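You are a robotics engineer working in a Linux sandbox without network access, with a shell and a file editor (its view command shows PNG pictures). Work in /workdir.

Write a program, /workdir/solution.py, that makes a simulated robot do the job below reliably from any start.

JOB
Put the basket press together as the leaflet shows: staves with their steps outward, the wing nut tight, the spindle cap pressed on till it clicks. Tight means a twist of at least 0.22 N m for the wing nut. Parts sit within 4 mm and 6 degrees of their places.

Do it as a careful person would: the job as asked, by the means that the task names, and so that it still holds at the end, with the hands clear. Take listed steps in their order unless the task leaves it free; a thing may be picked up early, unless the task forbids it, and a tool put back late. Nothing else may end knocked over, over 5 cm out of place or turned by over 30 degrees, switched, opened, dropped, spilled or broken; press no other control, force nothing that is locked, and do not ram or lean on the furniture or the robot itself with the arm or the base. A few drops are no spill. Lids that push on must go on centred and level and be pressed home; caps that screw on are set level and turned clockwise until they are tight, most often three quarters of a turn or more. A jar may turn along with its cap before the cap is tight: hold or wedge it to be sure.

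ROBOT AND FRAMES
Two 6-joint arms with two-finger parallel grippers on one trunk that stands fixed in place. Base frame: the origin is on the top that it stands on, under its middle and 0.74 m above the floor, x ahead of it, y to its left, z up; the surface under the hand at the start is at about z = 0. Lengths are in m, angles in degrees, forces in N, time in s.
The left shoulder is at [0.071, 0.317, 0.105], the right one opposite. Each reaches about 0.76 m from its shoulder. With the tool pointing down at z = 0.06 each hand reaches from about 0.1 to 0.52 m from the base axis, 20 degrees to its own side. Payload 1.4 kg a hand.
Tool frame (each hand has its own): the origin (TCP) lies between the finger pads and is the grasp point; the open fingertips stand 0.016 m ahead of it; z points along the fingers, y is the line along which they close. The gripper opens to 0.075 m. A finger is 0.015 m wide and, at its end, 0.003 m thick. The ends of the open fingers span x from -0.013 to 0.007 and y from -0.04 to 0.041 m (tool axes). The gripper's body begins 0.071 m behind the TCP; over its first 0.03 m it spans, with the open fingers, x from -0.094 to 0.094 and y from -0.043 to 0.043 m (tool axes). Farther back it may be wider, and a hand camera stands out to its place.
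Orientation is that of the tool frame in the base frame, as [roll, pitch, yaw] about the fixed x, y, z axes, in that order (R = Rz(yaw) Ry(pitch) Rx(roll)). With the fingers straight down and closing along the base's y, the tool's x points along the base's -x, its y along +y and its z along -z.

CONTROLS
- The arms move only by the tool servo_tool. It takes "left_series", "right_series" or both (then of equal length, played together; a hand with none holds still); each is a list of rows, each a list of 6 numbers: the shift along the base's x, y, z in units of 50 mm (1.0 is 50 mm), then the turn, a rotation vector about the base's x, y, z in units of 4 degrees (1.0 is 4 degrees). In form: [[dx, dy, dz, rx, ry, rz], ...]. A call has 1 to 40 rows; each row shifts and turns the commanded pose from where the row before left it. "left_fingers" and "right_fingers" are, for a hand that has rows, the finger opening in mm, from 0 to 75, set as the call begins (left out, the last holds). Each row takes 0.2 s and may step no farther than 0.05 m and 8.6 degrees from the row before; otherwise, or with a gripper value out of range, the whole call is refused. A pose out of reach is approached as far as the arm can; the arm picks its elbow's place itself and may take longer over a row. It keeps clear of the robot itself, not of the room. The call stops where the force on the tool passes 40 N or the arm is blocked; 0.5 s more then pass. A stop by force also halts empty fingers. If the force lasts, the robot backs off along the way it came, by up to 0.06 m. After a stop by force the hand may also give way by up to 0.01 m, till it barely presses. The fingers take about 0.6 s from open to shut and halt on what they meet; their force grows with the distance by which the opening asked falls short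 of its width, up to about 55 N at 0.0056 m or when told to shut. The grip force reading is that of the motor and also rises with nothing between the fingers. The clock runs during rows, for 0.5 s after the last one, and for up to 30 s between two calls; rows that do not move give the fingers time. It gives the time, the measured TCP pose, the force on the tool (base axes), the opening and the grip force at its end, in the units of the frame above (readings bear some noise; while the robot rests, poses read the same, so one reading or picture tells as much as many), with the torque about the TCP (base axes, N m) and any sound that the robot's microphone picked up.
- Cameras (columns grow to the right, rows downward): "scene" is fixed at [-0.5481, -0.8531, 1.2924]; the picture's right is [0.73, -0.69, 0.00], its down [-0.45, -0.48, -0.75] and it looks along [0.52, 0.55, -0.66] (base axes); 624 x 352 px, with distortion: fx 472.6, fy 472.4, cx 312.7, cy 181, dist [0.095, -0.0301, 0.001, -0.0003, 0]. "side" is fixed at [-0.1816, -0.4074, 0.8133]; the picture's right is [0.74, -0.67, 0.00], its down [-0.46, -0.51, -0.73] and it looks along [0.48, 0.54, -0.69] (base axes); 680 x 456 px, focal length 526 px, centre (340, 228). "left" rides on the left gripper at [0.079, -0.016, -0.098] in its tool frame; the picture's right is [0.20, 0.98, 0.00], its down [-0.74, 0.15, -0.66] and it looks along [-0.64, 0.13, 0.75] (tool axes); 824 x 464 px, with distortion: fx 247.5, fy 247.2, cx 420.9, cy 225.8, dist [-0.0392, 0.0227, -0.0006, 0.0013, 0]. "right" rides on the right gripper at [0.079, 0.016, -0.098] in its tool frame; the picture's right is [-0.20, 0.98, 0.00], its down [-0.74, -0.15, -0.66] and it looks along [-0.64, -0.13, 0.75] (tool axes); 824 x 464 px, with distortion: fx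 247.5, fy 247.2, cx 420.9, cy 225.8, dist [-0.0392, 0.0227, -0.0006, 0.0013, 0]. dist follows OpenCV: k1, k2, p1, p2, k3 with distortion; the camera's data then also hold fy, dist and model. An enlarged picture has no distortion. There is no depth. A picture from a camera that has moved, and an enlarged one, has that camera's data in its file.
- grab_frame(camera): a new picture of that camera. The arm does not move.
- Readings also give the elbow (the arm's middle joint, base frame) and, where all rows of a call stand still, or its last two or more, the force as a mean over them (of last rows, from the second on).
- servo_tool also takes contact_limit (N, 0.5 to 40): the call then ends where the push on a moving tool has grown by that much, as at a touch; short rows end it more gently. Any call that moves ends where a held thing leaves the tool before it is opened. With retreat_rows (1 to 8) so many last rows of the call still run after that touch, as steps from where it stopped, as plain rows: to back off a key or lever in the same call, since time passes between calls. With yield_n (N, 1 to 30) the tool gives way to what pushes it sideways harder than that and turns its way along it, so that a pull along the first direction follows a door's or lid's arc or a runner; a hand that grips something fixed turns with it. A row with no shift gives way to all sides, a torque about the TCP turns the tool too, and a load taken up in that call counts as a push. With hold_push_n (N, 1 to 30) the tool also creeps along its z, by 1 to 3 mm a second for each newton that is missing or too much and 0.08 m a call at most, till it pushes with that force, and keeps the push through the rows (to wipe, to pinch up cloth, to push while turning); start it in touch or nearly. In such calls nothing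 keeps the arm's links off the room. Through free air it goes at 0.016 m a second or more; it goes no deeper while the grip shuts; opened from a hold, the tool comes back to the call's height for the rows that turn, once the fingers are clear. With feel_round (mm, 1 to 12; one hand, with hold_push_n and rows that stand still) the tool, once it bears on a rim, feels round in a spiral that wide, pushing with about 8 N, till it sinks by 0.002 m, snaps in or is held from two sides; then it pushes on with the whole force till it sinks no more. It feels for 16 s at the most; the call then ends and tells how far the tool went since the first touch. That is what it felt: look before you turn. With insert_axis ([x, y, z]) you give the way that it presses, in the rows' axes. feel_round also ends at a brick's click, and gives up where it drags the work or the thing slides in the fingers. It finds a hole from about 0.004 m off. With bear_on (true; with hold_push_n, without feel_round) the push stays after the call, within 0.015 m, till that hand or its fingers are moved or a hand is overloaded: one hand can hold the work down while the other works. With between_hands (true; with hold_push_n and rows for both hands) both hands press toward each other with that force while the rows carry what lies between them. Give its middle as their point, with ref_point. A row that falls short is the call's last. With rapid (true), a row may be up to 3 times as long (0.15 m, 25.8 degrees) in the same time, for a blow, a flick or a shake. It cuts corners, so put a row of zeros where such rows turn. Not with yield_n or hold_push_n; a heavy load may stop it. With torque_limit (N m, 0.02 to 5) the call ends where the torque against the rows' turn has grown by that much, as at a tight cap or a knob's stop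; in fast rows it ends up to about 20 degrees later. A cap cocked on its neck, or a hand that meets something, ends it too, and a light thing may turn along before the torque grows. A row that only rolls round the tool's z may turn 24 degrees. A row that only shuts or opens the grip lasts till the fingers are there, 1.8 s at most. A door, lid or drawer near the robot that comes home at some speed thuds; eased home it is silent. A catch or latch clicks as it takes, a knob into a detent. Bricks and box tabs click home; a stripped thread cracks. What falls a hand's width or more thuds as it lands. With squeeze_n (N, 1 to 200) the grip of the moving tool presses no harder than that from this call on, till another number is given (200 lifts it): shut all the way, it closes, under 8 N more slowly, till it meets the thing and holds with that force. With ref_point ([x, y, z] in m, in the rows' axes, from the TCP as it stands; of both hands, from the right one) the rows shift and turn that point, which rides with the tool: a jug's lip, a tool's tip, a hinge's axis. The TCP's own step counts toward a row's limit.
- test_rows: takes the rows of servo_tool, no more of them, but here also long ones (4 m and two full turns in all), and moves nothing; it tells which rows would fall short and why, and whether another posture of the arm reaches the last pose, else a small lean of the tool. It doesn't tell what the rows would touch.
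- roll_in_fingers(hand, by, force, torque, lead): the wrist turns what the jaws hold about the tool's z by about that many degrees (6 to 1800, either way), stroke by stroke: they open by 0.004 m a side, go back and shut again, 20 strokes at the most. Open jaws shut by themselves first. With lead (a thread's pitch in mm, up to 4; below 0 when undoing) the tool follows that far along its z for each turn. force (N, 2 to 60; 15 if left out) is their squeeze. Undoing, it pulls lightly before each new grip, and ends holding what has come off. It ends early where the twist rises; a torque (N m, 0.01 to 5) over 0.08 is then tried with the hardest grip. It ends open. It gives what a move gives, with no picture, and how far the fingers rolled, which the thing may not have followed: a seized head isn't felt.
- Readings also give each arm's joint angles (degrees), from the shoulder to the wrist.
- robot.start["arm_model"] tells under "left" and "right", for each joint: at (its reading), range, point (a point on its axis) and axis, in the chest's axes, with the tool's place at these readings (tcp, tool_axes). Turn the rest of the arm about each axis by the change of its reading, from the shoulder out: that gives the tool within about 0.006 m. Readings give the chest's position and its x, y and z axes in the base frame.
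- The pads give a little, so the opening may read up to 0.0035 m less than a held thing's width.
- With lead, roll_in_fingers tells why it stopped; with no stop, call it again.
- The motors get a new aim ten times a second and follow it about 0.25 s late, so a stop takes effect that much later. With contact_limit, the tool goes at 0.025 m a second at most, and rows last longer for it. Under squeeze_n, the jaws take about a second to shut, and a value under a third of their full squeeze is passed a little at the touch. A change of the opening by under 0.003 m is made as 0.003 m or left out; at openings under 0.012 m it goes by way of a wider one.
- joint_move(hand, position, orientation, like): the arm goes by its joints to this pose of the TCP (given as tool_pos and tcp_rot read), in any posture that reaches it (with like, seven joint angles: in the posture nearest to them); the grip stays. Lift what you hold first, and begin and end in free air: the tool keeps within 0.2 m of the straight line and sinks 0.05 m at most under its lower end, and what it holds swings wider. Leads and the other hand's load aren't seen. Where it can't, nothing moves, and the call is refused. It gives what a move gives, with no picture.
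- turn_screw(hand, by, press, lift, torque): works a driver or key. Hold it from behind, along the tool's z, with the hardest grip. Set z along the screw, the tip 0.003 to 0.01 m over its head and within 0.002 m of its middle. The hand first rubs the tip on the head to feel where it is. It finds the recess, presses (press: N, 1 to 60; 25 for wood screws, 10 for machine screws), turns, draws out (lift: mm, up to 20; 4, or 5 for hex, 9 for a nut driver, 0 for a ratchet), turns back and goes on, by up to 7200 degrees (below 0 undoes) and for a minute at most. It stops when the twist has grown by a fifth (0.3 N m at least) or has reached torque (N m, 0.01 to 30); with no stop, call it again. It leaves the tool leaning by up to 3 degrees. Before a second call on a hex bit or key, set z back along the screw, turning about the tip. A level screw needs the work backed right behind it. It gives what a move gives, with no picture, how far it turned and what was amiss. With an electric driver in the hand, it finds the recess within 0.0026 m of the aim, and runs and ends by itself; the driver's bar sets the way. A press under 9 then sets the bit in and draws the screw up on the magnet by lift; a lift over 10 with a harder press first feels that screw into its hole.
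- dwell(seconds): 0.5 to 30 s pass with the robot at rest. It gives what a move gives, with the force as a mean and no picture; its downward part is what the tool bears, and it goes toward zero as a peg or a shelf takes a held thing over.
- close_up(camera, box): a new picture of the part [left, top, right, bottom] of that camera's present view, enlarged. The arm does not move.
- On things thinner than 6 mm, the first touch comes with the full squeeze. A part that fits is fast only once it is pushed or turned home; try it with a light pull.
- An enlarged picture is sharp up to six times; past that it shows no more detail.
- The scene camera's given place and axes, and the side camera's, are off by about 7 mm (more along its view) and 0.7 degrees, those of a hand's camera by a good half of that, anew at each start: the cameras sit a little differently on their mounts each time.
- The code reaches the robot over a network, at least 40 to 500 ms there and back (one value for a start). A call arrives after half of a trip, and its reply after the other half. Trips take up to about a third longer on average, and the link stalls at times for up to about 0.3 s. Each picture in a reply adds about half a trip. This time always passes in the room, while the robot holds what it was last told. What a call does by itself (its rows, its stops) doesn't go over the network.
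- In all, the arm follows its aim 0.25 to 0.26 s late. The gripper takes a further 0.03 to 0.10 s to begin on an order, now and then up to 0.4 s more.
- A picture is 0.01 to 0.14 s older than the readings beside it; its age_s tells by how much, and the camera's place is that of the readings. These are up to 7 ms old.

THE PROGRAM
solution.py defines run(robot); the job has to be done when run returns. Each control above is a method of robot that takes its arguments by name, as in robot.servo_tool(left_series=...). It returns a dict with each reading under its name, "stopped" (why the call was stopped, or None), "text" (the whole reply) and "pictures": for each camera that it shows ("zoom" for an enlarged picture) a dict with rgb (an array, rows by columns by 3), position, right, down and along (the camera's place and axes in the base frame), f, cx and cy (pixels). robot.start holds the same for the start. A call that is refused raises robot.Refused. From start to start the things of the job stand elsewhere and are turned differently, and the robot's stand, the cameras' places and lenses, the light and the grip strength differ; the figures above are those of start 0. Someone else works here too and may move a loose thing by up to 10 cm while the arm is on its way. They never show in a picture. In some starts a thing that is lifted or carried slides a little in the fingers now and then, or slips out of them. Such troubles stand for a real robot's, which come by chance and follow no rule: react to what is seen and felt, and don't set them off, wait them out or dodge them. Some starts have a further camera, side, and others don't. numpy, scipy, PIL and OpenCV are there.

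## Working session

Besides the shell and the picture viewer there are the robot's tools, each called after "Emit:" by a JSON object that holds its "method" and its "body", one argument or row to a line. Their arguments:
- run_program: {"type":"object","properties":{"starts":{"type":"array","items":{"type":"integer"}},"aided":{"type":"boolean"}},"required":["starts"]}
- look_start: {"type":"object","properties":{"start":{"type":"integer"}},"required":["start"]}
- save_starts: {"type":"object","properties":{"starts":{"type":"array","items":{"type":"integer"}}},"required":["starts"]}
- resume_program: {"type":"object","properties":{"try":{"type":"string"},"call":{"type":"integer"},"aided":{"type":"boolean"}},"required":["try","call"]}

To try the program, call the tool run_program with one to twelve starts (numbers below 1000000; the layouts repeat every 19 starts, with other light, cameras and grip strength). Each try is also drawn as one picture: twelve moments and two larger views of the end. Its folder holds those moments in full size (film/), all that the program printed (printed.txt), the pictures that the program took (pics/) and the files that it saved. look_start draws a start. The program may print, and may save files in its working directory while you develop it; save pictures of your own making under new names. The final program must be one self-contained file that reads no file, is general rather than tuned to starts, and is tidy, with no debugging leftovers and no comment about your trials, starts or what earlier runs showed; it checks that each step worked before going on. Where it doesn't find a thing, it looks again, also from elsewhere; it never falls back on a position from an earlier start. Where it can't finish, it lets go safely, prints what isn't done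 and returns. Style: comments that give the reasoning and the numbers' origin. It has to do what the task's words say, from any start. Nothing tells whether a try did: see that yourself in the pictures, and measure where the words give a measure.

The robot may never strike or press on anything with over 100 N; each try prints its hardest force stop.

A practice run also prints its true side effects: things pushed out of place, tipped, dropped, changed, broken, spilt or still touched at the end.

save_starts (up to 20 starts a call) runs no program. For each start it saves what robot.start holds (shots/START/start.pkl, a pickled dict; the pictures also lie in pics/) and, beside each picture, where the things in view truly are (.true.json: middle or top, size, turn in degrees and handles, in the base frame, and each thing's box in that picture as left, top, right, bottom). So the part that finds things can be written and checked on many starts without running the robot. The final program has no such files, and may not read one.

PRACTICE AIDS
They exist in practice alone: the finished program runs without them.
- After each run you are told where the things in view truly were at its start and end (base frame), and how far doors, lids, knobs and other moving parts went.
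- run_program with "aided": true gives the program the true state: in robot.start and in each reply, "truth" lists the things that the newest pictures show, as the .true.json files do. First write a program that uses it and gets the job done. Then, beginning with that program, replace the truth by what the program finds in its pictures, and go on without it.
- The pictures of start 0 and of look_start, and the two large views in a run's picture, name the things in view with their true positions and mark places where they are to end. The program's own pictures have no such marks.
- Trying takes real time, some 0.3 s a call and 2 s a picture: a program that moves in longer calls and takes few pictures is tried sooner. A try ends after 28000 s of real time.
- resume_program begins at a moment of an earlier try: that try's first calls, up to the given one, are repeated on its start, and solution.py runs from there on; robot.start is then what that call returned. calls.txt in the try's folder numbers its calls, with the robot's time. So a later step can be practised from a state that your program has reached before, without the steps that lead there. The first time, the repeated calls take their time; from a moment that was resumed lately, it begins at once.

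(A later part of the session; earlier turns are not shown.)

View /workdir/pics/m.png

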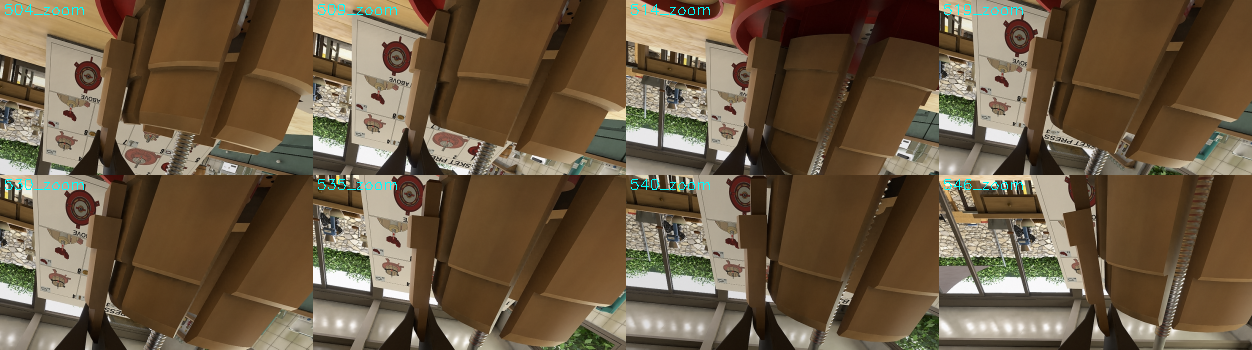

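```bash
cd /workdir; wc -l src/*.py dev/*.py; cat dev/mk.sh; cat src/0_head.py src/a_geo.py
```

```text
    21 src/0_head.py
   487 src/a_geo.py
   196 src/b_parts.py
   330 src/c_arm.py
   189 src/d_scene.py
   167 src/e_find.py
   120 src/f_plan.py
   189 src/g_handle.py
   126 src/h_fasten.py
  1825 dev/core.py
    92 dev/dbg.py
    20 dev/e1.py
    13 dev/e10.py
     5 dev/e11.py
    48 dev/e12.py
    45 dev/e13.py
    14 dev/e14.py
    73 dev/e15.py
    22 dev/e16.py
    15 dev/e2.py
    20 dev/e3.py
    35 dev/e4.py
    25 dev/e5.py
    14 dev/e6.py
    14 dev/e7.py
    25 dev/e8.py
    26 dev/e9.py
    15 dev/f1.py
    32 dev/f2.py
    29 dev/f3.py
    10 dev/f4.py
    28 dev/f5.py
    18 dev/f6.py
    29 dev/fake.py
    26 dev/g1.py
    42 dev/g2.py
   418 dev/geo.py
    18 dev/kin0.py
    20 dev/lay.py
    88 dev/lib0.py
    21 dev/m1.py
    18 dev/m2.py
    14 dev/mont.py
     8 dev/n1.py
    57 dev/off.py
    27 dev/p1.py
     9 dev/p2.py
    17 dev/p3.py
    11 dev/p4.py
     1 dev/path.py
    30 dev/s1.py
    12 dev/s2.py
    59 dev/shapes.py
    11 dev/t1.py
    11 dev/t2.py
    34 dev/t3.py
    12 dev/t4.py
     9 dev/t5.py
    20 dev/t6.py
    17 dev/t7.py
   103 dev/tools.py
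    15 dev/ws.py
  5445 total
#!/bin/bash
# usage: mk.sh [tail.py]  -> builds /workdir/dev/core.py (no tail) and solution.py (with tail)
cd /workdir; cat src/*.py > dev/core.py; cat dev/core.py "$@" > solution.py
"""Puts the basket press together with two arms and their hand cameras."""

import functools
import math

import cv2
import numpy as np
from scipy.optimize import least_squares, linear_sum_assignment
from scipy.spatial import ConvexHull
from scipy.spatial.distance import cdist
from scipy.spatial.transform import Rotation

MM = 0.001
DEG = math.pi / 180
UP = np.array([0.0, 0.0, 1.0])


class Trouble(Exception):
    """A step did not work; the text says what was seen or felt."""


# ---------------------------------------------------------------------------
# Rigid motions. A pose is a 4 x 4 matrix; lengths are in metres.
# ---------------------------------------------------------------------------

def turn(vector):
    return cv2.Rodrigues(np.asarray(vector, float))[0]


def turn_vector(R):
    return Rotation.from_matrix(R[:3, :3]).as_rotvec()


def pose(R=None, p=(0, 0, 0)):
    T = np.eye(4)
    if R is not None:
        T[:3, :3] = R
    T[:3, 3] = p
    return T


def shift(x=0.0, y=0.0, z=0.0):
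    return pose(None, (x, y, z))


def rot_x(degrees):
    return pose(turn([degrees * DEG, 0, 0]))


def rot_y(degrees):
    return pose(turn([0, degrees * DEG, 0]))


def rot_z(degrees):
    return pose(turn([0, 0, degrees * DEG]))


def inverse(T):
    return pose(T[:3, :3].T, -T[:3, :3].T @ T[:3, 3])


def apply(T, points):
    return np.asarray(points, float) @ T[:3, :3].T + T[:3, 3]


def unit(v):
    v = np.asarray(v, float)
    return v / (np.linalg.norm(v, axis=-1, keepdims=True) + 1e-12)


def yaw_of(T):
    return math.atan2(T[1, 0] - T[0, 1], T[0, 0] + T[1, 1]) / DEG


def tilt_of(T):
    return math.acos(np.clip(T[2, 2], -1, 1)) / DEG


def wrap(degrees, period=360.0):
    return (degrees + period / 2) % period - period / 2


def upright(T):
    """The same place and heading, without any tilt."""
    return shift(*T[:3, 3]) @ rot_z(yaw_of(T))


def about(point, vector):
    """A turn about an axis through this point."""
    return shift(*point) @ pose(turn(vector)) @ shift(*-np.asarray(point))


def blend(A, B, t):
    """The pose a share t of the straight way from A to B."""
    R = turn(t * turn_vector(B[:3, :3] @ A[:3, :3].T)) @ A[:3, :3]
    return pose(R, A[:3, 3] + t * (B[:3, 3] - A[:3, 3]))


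def gap(A, B):
    """Shift and turn, in the outer axes, that take pose A to pose B."""
    return np.r_[B[:3, 3] - A[:3, 3], turn_vector(B[:3, :3] @ A[:3, :3].T)]


def moved(T, step):
    """Pose T after a shift and a turn about its own origin, in the outer axes."""
    return pose(turn(step[3:]) @ T[:3, :3], T[:3, 3] + step[:3])


# ---------------------------------------------------------------------------
# Shapes: the edges a camera can see, and the solids that hide edges.
# ---------------------------------------------------------------------------

def sample_count(length):
    return max(2, int(round(length / (1.5 * MM))))


class Shape:
    """A rigid thing in its own frame. Its builders take millimetres."""

    def __init__(self):
        self.points = np.zeros((0, 3))
        self.tangents = np.zeros((0, 3))
        self.cones = []     # (r0, z0, r1, z1) about z: outlines depend on the eye
        self.hulls = []     # convex solids, as rows [normal, offset]
        self.tubes = []     # (inner r, outer r, z0, z1) about z
        self.blocks = []    # corners around each of these solids

    def _edges(self, points, tangents):
        self.points = np.vstack([self.points, points])
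        self.tangents = np.vstack([self.tangents, unit(tangents)])

    def lines(self, corners, closed=False):
        corners = np.asarray(corners, float) * MM
        for a, b in zip(corners, np.roll(corners, -1, 0) if closed else corners[1:]):
            n = sample_count(np.linalg.norm(b - a))
            t = (np.arange(n)[:, None] + 0.5) / n
            self._edges(a + t * (b - a), np.tile(b - a, (n, 1)))

    def arc(self, r, z, centre=(0, 0), span=math.pi):
        n = sample_count(2 * span * r * MM)
        a = span * ((np.arange(n) + 0.5) * 2 / n - 1)
        self._edges(np.c_[centre[0] + r * np.cos(a), centre[1] + r * np.sin(a), 0 * a + z] * MM,
                    np.c_[-np.sin(a), np.cos(a), 0 * a])

    def lathe(self, profile):
        """Rims and outlines of a turned surface, given as (r, z) pairs."""
        for r, z in profile:
            self.arc(r, z)
        for a, b in zip(profile, profile[1:]):
            if abs(b[1] - a[1]) > 2:
                self.cones.append(np.r_[a, b] * MM)

    def tube(self, inner, outer, z0, z1):
        self.tubes.append(np.array([inner, outer, z0, z1]) * MM)
        self.blocks.append(np.array([(outer * math.cos(a), outer * math.sin(a), z) for z in (z0, z1)
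                                     for a in np.arange(16) * math.pi / 8]) * MM)

    def solid(self, corners):
        corners = np.asarray(corners, float) * MM
        self.hulls.append(np.unique(ConvexHull(corners).equations.round(7), axis=0))
        self.blocks.append(corners)

    def prism(self, near, far, edges=True):
        """A convex solid between two matching outlines."""
        self.solid(np.vstack([near, far]))
        if edges:
            self.lines(near, True)
            self.lines(far, True)
            for a, b in zip(near, far):
                self.lines([a, b])

    def box(self, x, y, z, edges=True):
        ring = [(x[0], y[0]), (x[1], y[0]), (x[1], y[1]), (x[0], y[1])]
        self.prism([(*c, z[0]) for c in ring], [(*c, z[1]) for c in ring], edges)

    def add(self, other, T):
        """Take in the straight edges and convex solids of another shape."""
        self._edges(apply(T, other.points), other.tangents @ T[:3, :3].T)
        self.hulls += [h @ inverse(T) for h in other.hulls]
        self.blocks += [apply(T, block) for block in other.blocks]

    def edges_from(self, eye):
        """Points and tangents of all edges and outlines, for an eye at this place."""
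        points, tangents = [self.points], [self.tangents]
        reach, bearing = math.hypot(eye[0], eye[1]), math.atan2(eye[1], eye[0])
        for r0, z0, r1, z1 in self.cones:
            cosine = (r0 + (r1 - r0) / (z1 - z0) * (eye[2] - z0)) / max(reach, 1e-6)
            n = sample_count(abs(z1 - z0))
            t = (np.arange(n)[:, None] + 0.5) / n
            for side in (-1, 1) if abs(cosine) < 1 else ():
                a = bearing + side * math.acos(cosine)
                low = np.array([r0 * math.cos(a), r0 * math.sin(a), z0])
                high = np.array([r1 * math.cos(a), r1 * math.sin(a), z1])
                points.append(low + t * (high - low))
                tangents.append(np.tile(unit(high - low), (n, 1)))
        return np.vstack(points), np.vstack(tangents)

    def hides(self, eye, points, skin=0.08 * MM):
        """Which points lie behind a solid of this shape, shrunk by skin."""
        hidden = np.zeros(len(points), bool)
        rays = eye - points
        with np.errstate(divide="ignore", invalid="ignore"):
            for hull in self.hulls:
                out = points @ hull[:, :3].T + hull[:, 3] + skin
                rate = rays @ hull[:, :3].T
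                t = -out / rate
                enter = np.where(rate < 0, t, 0).max(1)
                leave = np.where(rate >= 0, t, 1).min(1)
                hidden |= np.maximum(enter, 0) < np.minimum(leave, 1)
            a = (rays[:, :2] ** 2).sum(1) + 1e-12
            b = (rays[:, :2] * points[:, :2]).sum(1) / a
            c = (points[:, :2] ** 2).sum(1)
            for inner, outer, z0, z1 in self.tubes:
                ta = (z0 + skin - points[:, 2]) / rays[:, 2]
                tb = (z1 - skin - points[:, 2]) / rays[:, 2]
                half = np.sqrt(b * b - (c - (outer - skin) ** 2) / a)
                enter = np.maximum(np.maximum(np.minimum(ta, tb), -b - half), 0)
                leave = np.minimum(np.minimum(np.maximum(ta, tb), -b + half), 1)
                half = np.sqrt(b * b - (c - (inner + skin) ** 2) / a)
                in_bore = (inner > 0) & (enter >= -b - half) & (leave <= -b + half)
                hidden |= (enter < leave) & ~in_bore
        return hidden

    def distance(self, points):
        """How far points are from the solids; never more than the truth, below 0 inside."""
        least = np.full(len(points), np.inf)
        for hull in self.hulls:
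            least = np.minimum(least, (hull[:, :3] @ points.T + hull[:, 3:]).max(0))
        r, z = np.hypot(points[:, 0], points[:, 1]), points[:, 2]
        for inner, outer, z0, z1 in self.tubes:
            across = np.maximum(inner - r if inner else -1, r - outer)
            along = np.maximum(z0 - z, z - z1)
            least = np.minimum(least, np.where(np.minimum(across, along) > 0,
                                               np.hypot(across, along), np.maximum(across, along)))
        return least


# ---------------------------------------------------------------------------
# Fitting shapes to the edges in pictures.
# ---------------------------------------------------------------------------

class Link:
    """A pose that a fit may change, with how well it is known beforehand.

    The spread is (x, y, z in mm, then turns about x, y, z in degrees) in the
    link's own axes. A link without a spread stays as it is.
    """

    def __init__(self, T, spread=None):
        self.T = T.copy()
        self.prior = T.copy()
        self.weight = None
        if spread is not None:
            self.weight = np.diag((np.array(spread) * ([MM] * 3 + [DEG] * 3)) ** -2.0)

    def offset(self):
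        D = inverse(self.prior) @ self.T
        return np.r_[D[:3, 3], turn_vector(D)]


def chain_pose(chain):
    T = np.eye(4)
    for link in chain:
        T = T @ link.T
    return T


class Item:
    """A shape placed by a chain of links. One that is not fitted only hides others."""

    def __init__(self, shape, *chain, fitted=True, margin=0.0):
        self.shape, self.chain, self.fitted, self.margin = shape, chain, fitted, margin


class View:
    """A picture, the chain of links that places its camera, and what it shows."""

    def __init__(self, picture, chain, items=()):
        self.picture, self.chain, self.items = picture, chain, list(items)
        self.size = np.array(picture["rgb"].shape[1::-1])
        self.f = picture["f"]
        # On a log scale a dark edge in the shade counts as much as a lit one.
        self.image = np.log(cv2.GaussianBlur(picture["rgb"].astype(np.float32), (0, 0), 0.8) + 25)

    def pixels(self, local):
        """Pixels of points given in the camera's axes."""
        p = self.picture
        depth = np.maximum(local[:, 2], 1e-3)
        x, y = np.clip(local[:, 0] / depth, -3, 3), np.clip(local[:, 1] / depth, -3, 3)
        if "dist" in p:
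            k1, k2, p1, p2, k3 = p["dist"]
            r2 = x * x + y * y
            g = np.maximum(1 + r2 * (k1 + r2 * (k2 + r2 * k3)), 0.7)
            x, y = (x * g + 2 * p1 * x * y + p2 * (r2 + 2 * x * x),
                    y * g + 2 * p2 * x * y + p1 * (r2 + 2 * y * y))
        # Arrays count from the first pixel's middle, the camera data from its corner.
        return np.c_[p["cx"] + p["f"] * x, p["cy"] + p.get("fy", p["f"]) * y] - 0.5

    def project(self, points):
        return self.pixels(apply(inverse(chain_pose(self.chain)), np.atleast_2d(points)))

    def scale(self, point):
        """Pixels to the millimetre at this point."""
        return self.f * MM / apply(inverse(chain_pose(self.chain)), point)[2]

    def traces(self):
        """For each fitted item, the stretches of its edges that this picture shows."""
        camera = chain_pose(self.chain)
        placed = [(item, chain_pose(item.chain)) for item in self.items]
        found = []
        for item, T in placed:
            if not item.fitted:
                continue
            points, tangents = item.shape.edges_from(apply(inverse(T), camera[:3, 3]))
            to_camera = inverse(camera) @ T
            local = apply(to_camera, points)
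            at = self.pixels(local)
            along = self.pixels(local + 1.5 * MM * tangents @ to_camera[:3, :3].T) - at
            length = np.linalg.norm(along, axis=1)
            # Edges seen end on have no direction in the picture.
            keep = (local[:, 2] > 0.02) & (length > 0.35 * MM * self.f / local[:, 2])
            keep &= ((at > 3) & (at < self.size - 4)).all(1)
            index = np.flatnonzero(keep)
            for other, U in placed:
                if len(index):
                    skin = 0.08 * MM if other is item else 0.08 * MM - other.margin
                    inside = inverse(U)
                    index = index[~other.shape.hides(apply(inside, camera[:3, 3]),
                                                     apply(inside @ T, points[index]), skin)]
            if len(index):
                found.append(Trace(self, item, points[index], at[index], along[index]))
        return found


class Trace:
    """Sample points on one item's edges in one view, with the picture's edges near them."""

    def __init__(self, view, item, points, at, along):
        self.view, self.item, self.points, self.at = view, item, points, at
        self.length = np.linalg.norm(along, axis=1)
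        self.along = unit(along)
        self.normal = self.along[:, ::-1] * [-1, 1]

    def search(self, radius):
        """Find the edges within radius pixels across each sample."""
        steps = np.arange(-radius - 2, radius + 3, dtype=np.float32)
        line = self.at[:, None] + steps[None, :, None] * self.normal[:, None]
        profile = 0
        for t in (-2, -1, 0, 1, 2):
            grid = line + (t * np.clip(self.length / 4, 0.5, 1.5))[:, None, None] * self.along[:, None]
            profile = profile + cv2.remap(self.view.image, grid.astype(np.float32), None,
                                          cv2.INTER_LINEAR, borderMode=cv2.BORDER_REPLICATE)
        slope = np.sqrt((((profile[:, 2:] - profile[:, :-2]) / 10) ** 2).mean(2))
        before, here, after = slope[:, :-2], slope[:, 1:-1], slope[:, 2:]
        peak = (here > before) & (here >= after)
        # Grain gives slopes up to about 0.008 a pixel; from 0.04 on an edge is plain.
        over = np.maximum(here - 0.008, 0)
        strength = np.where(peak, over / (over + 0.03), 0)
        place = steps[2:-2] + 0.5 * (before - after) / np.minimum(before - 2 * here + after, -1e-9)
        best = np.argsort(-strength, axis=1)[:, :6]
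        self.strength = np.take_along_axis(strength, best, 1)
        self.place = np.take_along_axis(np.where(peak, place, 0), best, 1)

    def match(self, sigma):
        """Each sample's distance to its likely edge (pixels) and the trust in it."""
        camera = chain_pose(self.view.chain)
        self.world = apply(chain_pose(self.item.chain), self.points)
        self.local = apply(inverse(camera), self.world)
        now = ((self.view.pixels(self.local) - self.at) * self.normal).sum(1)
        away = self.place - now[:, None]
        share = self.strength * np.exp(-0.5 * (away / sigma) ** 2)
        total = share.sum(1)
        self.support = share.max(1)
        return (share * away).sum(1) / (total + 1e-9), total / (total + 0.15)

    def gradient(self):
        """Pixels across each edge for a metre's move of its point, in the outer axes."""
        x, y, z = self.local.T
        g = np.c_[self.normal, -(self.normal[:, 0] * x + self.normal[:, 1] * y) / z]
        return (g * (self.view.f / z)[:, None]) @ chain_pose(self.view.chain)[:3, :3].T

    def rows(self, slots):
        """The same for the steps of all free links."""
        g = self.gradient()
        J = np.zeros((len(g), 6 * len(slots)))
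        for chain, sign in ((self.item.chain, 1), (self.view.chain, -1)):
            T = np.eye(4)
            for link in chain:
                T = T @ link.T
                if link in slots:
                    k = 6 * slots[link]
                    J[:, k:k + 3] += sign * g @ T[:3, :3]
                    J[:, k + 3:k + 6] += sign * np.cross(self.world - T[:3, 3], g) @ T[:3, :3]
        return J

    def scale(self):
        """Pixels to the millimetre."""
        depth = np.median(apply(inverse(chain_pose(self.view.chain)) @ chain_pose(self.item.chain),
                                self.points)[:, 2])
        return self.view.f * MM / depth


class Fit:
    """Moves the free links until the shapes' edges lie on the pictures' edges.

    The search narrows through the given widths (mm on the thing itself).
    """

    def __init__(self, views, widths=(2.0, 1.0, 0.5, 0.25)):
        self.slots = {}
        for view in views:
            for link in [*view.chain, *(k for item in view.items for k in item.chain)]:
                if link.weight is not None:
                    self.slots.setdefault(link, len(self.slots))
        for width in widths:
            self.traces = [trace for view in views for trace in view.traces()]
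            for trace in self.traces:
                trace.px_per_mm = trace.scale()
                trace.sigma = float(np.clip(width * trace.px_per_mm, 0.6, 20))
                trace.search(int(3 * trace.sigma + 2))
            for _ in range(4 if self.slots else 0):
                self.step()
        for trace in self.traces:
            trace.match(max(0.8, 0.3 * trace.px_per_mm))

    def step(self):
        n = 6 * len(self.slots)
        H, b = np.zeros((n, n)), np.zeros(n)
        for link, k in self.slots.items():
            H[6 * k:6 * k + 6, 6 * k:6 * k + 6] = link.weight
            b[6 * k:6 * k + 6] = -link.weight @ link.offset()
        for trace in self.traces:
            away, trust = trace.match(trace.sigma)
            # Neighbouring samples share their errors: some 20 pixels make one measurement.
            w = trust * np.minimum(trace.length, 5) / 20 / trace.sigma ** 2
            J = trace.rows(self.slots)
            H += J.T @ (J * w[:, None])
            b += J.T @ (w * away)
        self.covariance = np.linalg.inv(H)
        change = self.covariance @ b
        for link, k in self.slots.items():
            link.T = link.T @ pose(turn(change[6 * k + 3:6 * k + 6]), change[6 * k:6 * k + 3])

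    def seen(self, *items):
        """Millimetres of edge in view, of these items or of all."""
        return 1.5 * sum(len(t.points) for t in self.traces if not items or t.item in items)

    def score(self, *items):
        """How well edges in view lie on picture edges: 0 not at all, near 1 everywhere."""
        support = [t.support for t in self.traces if not items or t.item in items]
        return float(np.concatenate(support).mean()) if support else 0.0

    def spread(self, link):
        k = 6 * self.slots[link]
        return np.sqrt(np.diag(self.covariance)[k:k + 6]) / ([MM] * 3 + [DEG] * 3)


def best_fit(views, link, starts, widths, *items):
    """Fit from several starting poses of one link, and keep the best."""
    links = {k for view in views for k in [*view.chain, *(k for item in view.items for k in item.chain)]}
    before, best = {k: k.T for k in links}, None
    for start in starts or [link.T]:
        for k in links:
            k.T = before[k]
        link.T = start
        fit = Fit(views, widths)
        if best is None or fit.score(*items) > best.score(*items):
            best, after = fit, {k: k.T for k in links}
    for k in links:
        k.T = after[k]
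    return best


def edge_maps(view, blur):
    """How much of an edge there is at each pixel, for eight directions of its normal."""
    gx, gy = (cv2.Sobel(view.image, cv2.CV_32F, *order) / 8 for order in ((1, 0), (0, 1)))
    maps = []
    for angle in np.arange(8) * math.pi / 8:
        c, s = math.cos(angle), math.sin(angle)
        across, along = (np.sqrt((g ** 2).mean(2)) for g in (gx * c + gy * s, gy * c - gx * s))
        over = np.maximum(across - 2 * along - 0.005, 0)
        maps.append(cv2.GaussianBlur(cv2.dilate(over / (over + 0.03), np.ones((2, 2))), (0, 0), blur))
    return np.array(maps)


def sweep(view, maps, shape, T, offsets, free=None):
    """How well a shape's edges meet the picture's, at pose T shifted by each offset.

    For a wide search, free marks the pixels that count; else what is in view at T counts.
    """
    camera = chain_pose(view.chain)
    eye = apply(inverse(T), camera[:3, 3])
    points, tangents = shape.edges_from(eye)
    pick = np.random.default_rng(0).permutation(len(points))[:500]
    pick = pick[~shape.hides(eye, points[pick])]
    for item in view.items if free is None else ():
        if not item.fitted:
            inside = inverse(chain_pose(item.chain))
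            pick = pick[~item.shape.hides(apply(inside, camera[:3, 3]), apply(inside @ T, points[pick]))]
    pick = pick[:140]
    local = apply(inverse(camera) @ T, points[pick])
    along = view.pixels(local + MM * tangents[pick] @ (inverse(camera) @ T)[:3, :3].T) - view.pixels(local)
    direction = np.round(np.arctan2(along[:, 0], -along[:, 1]) * 8 / math.pi).astype(int) % 8
    shifted = (local + (offsets @ camera[:3, :3])[:, None]).astype(np.float32)
    at = np.round(view.pixels(shifted.reshape(-1, 3))).reshape(len(offsets), len(pick), 2)
    u, v = np.clip(at, 0, view.size - 1).astype(int).transpose(2, 0, 1)
    counts = (u == at[..., 0]) & (v == at[..., 1]) & (True if free is None else free[v, u])
    return (maps[direction, v, u] * counts).sum(1) / np.maximum(counts.sum(1), 0.7 * len(pick) + 1)
```

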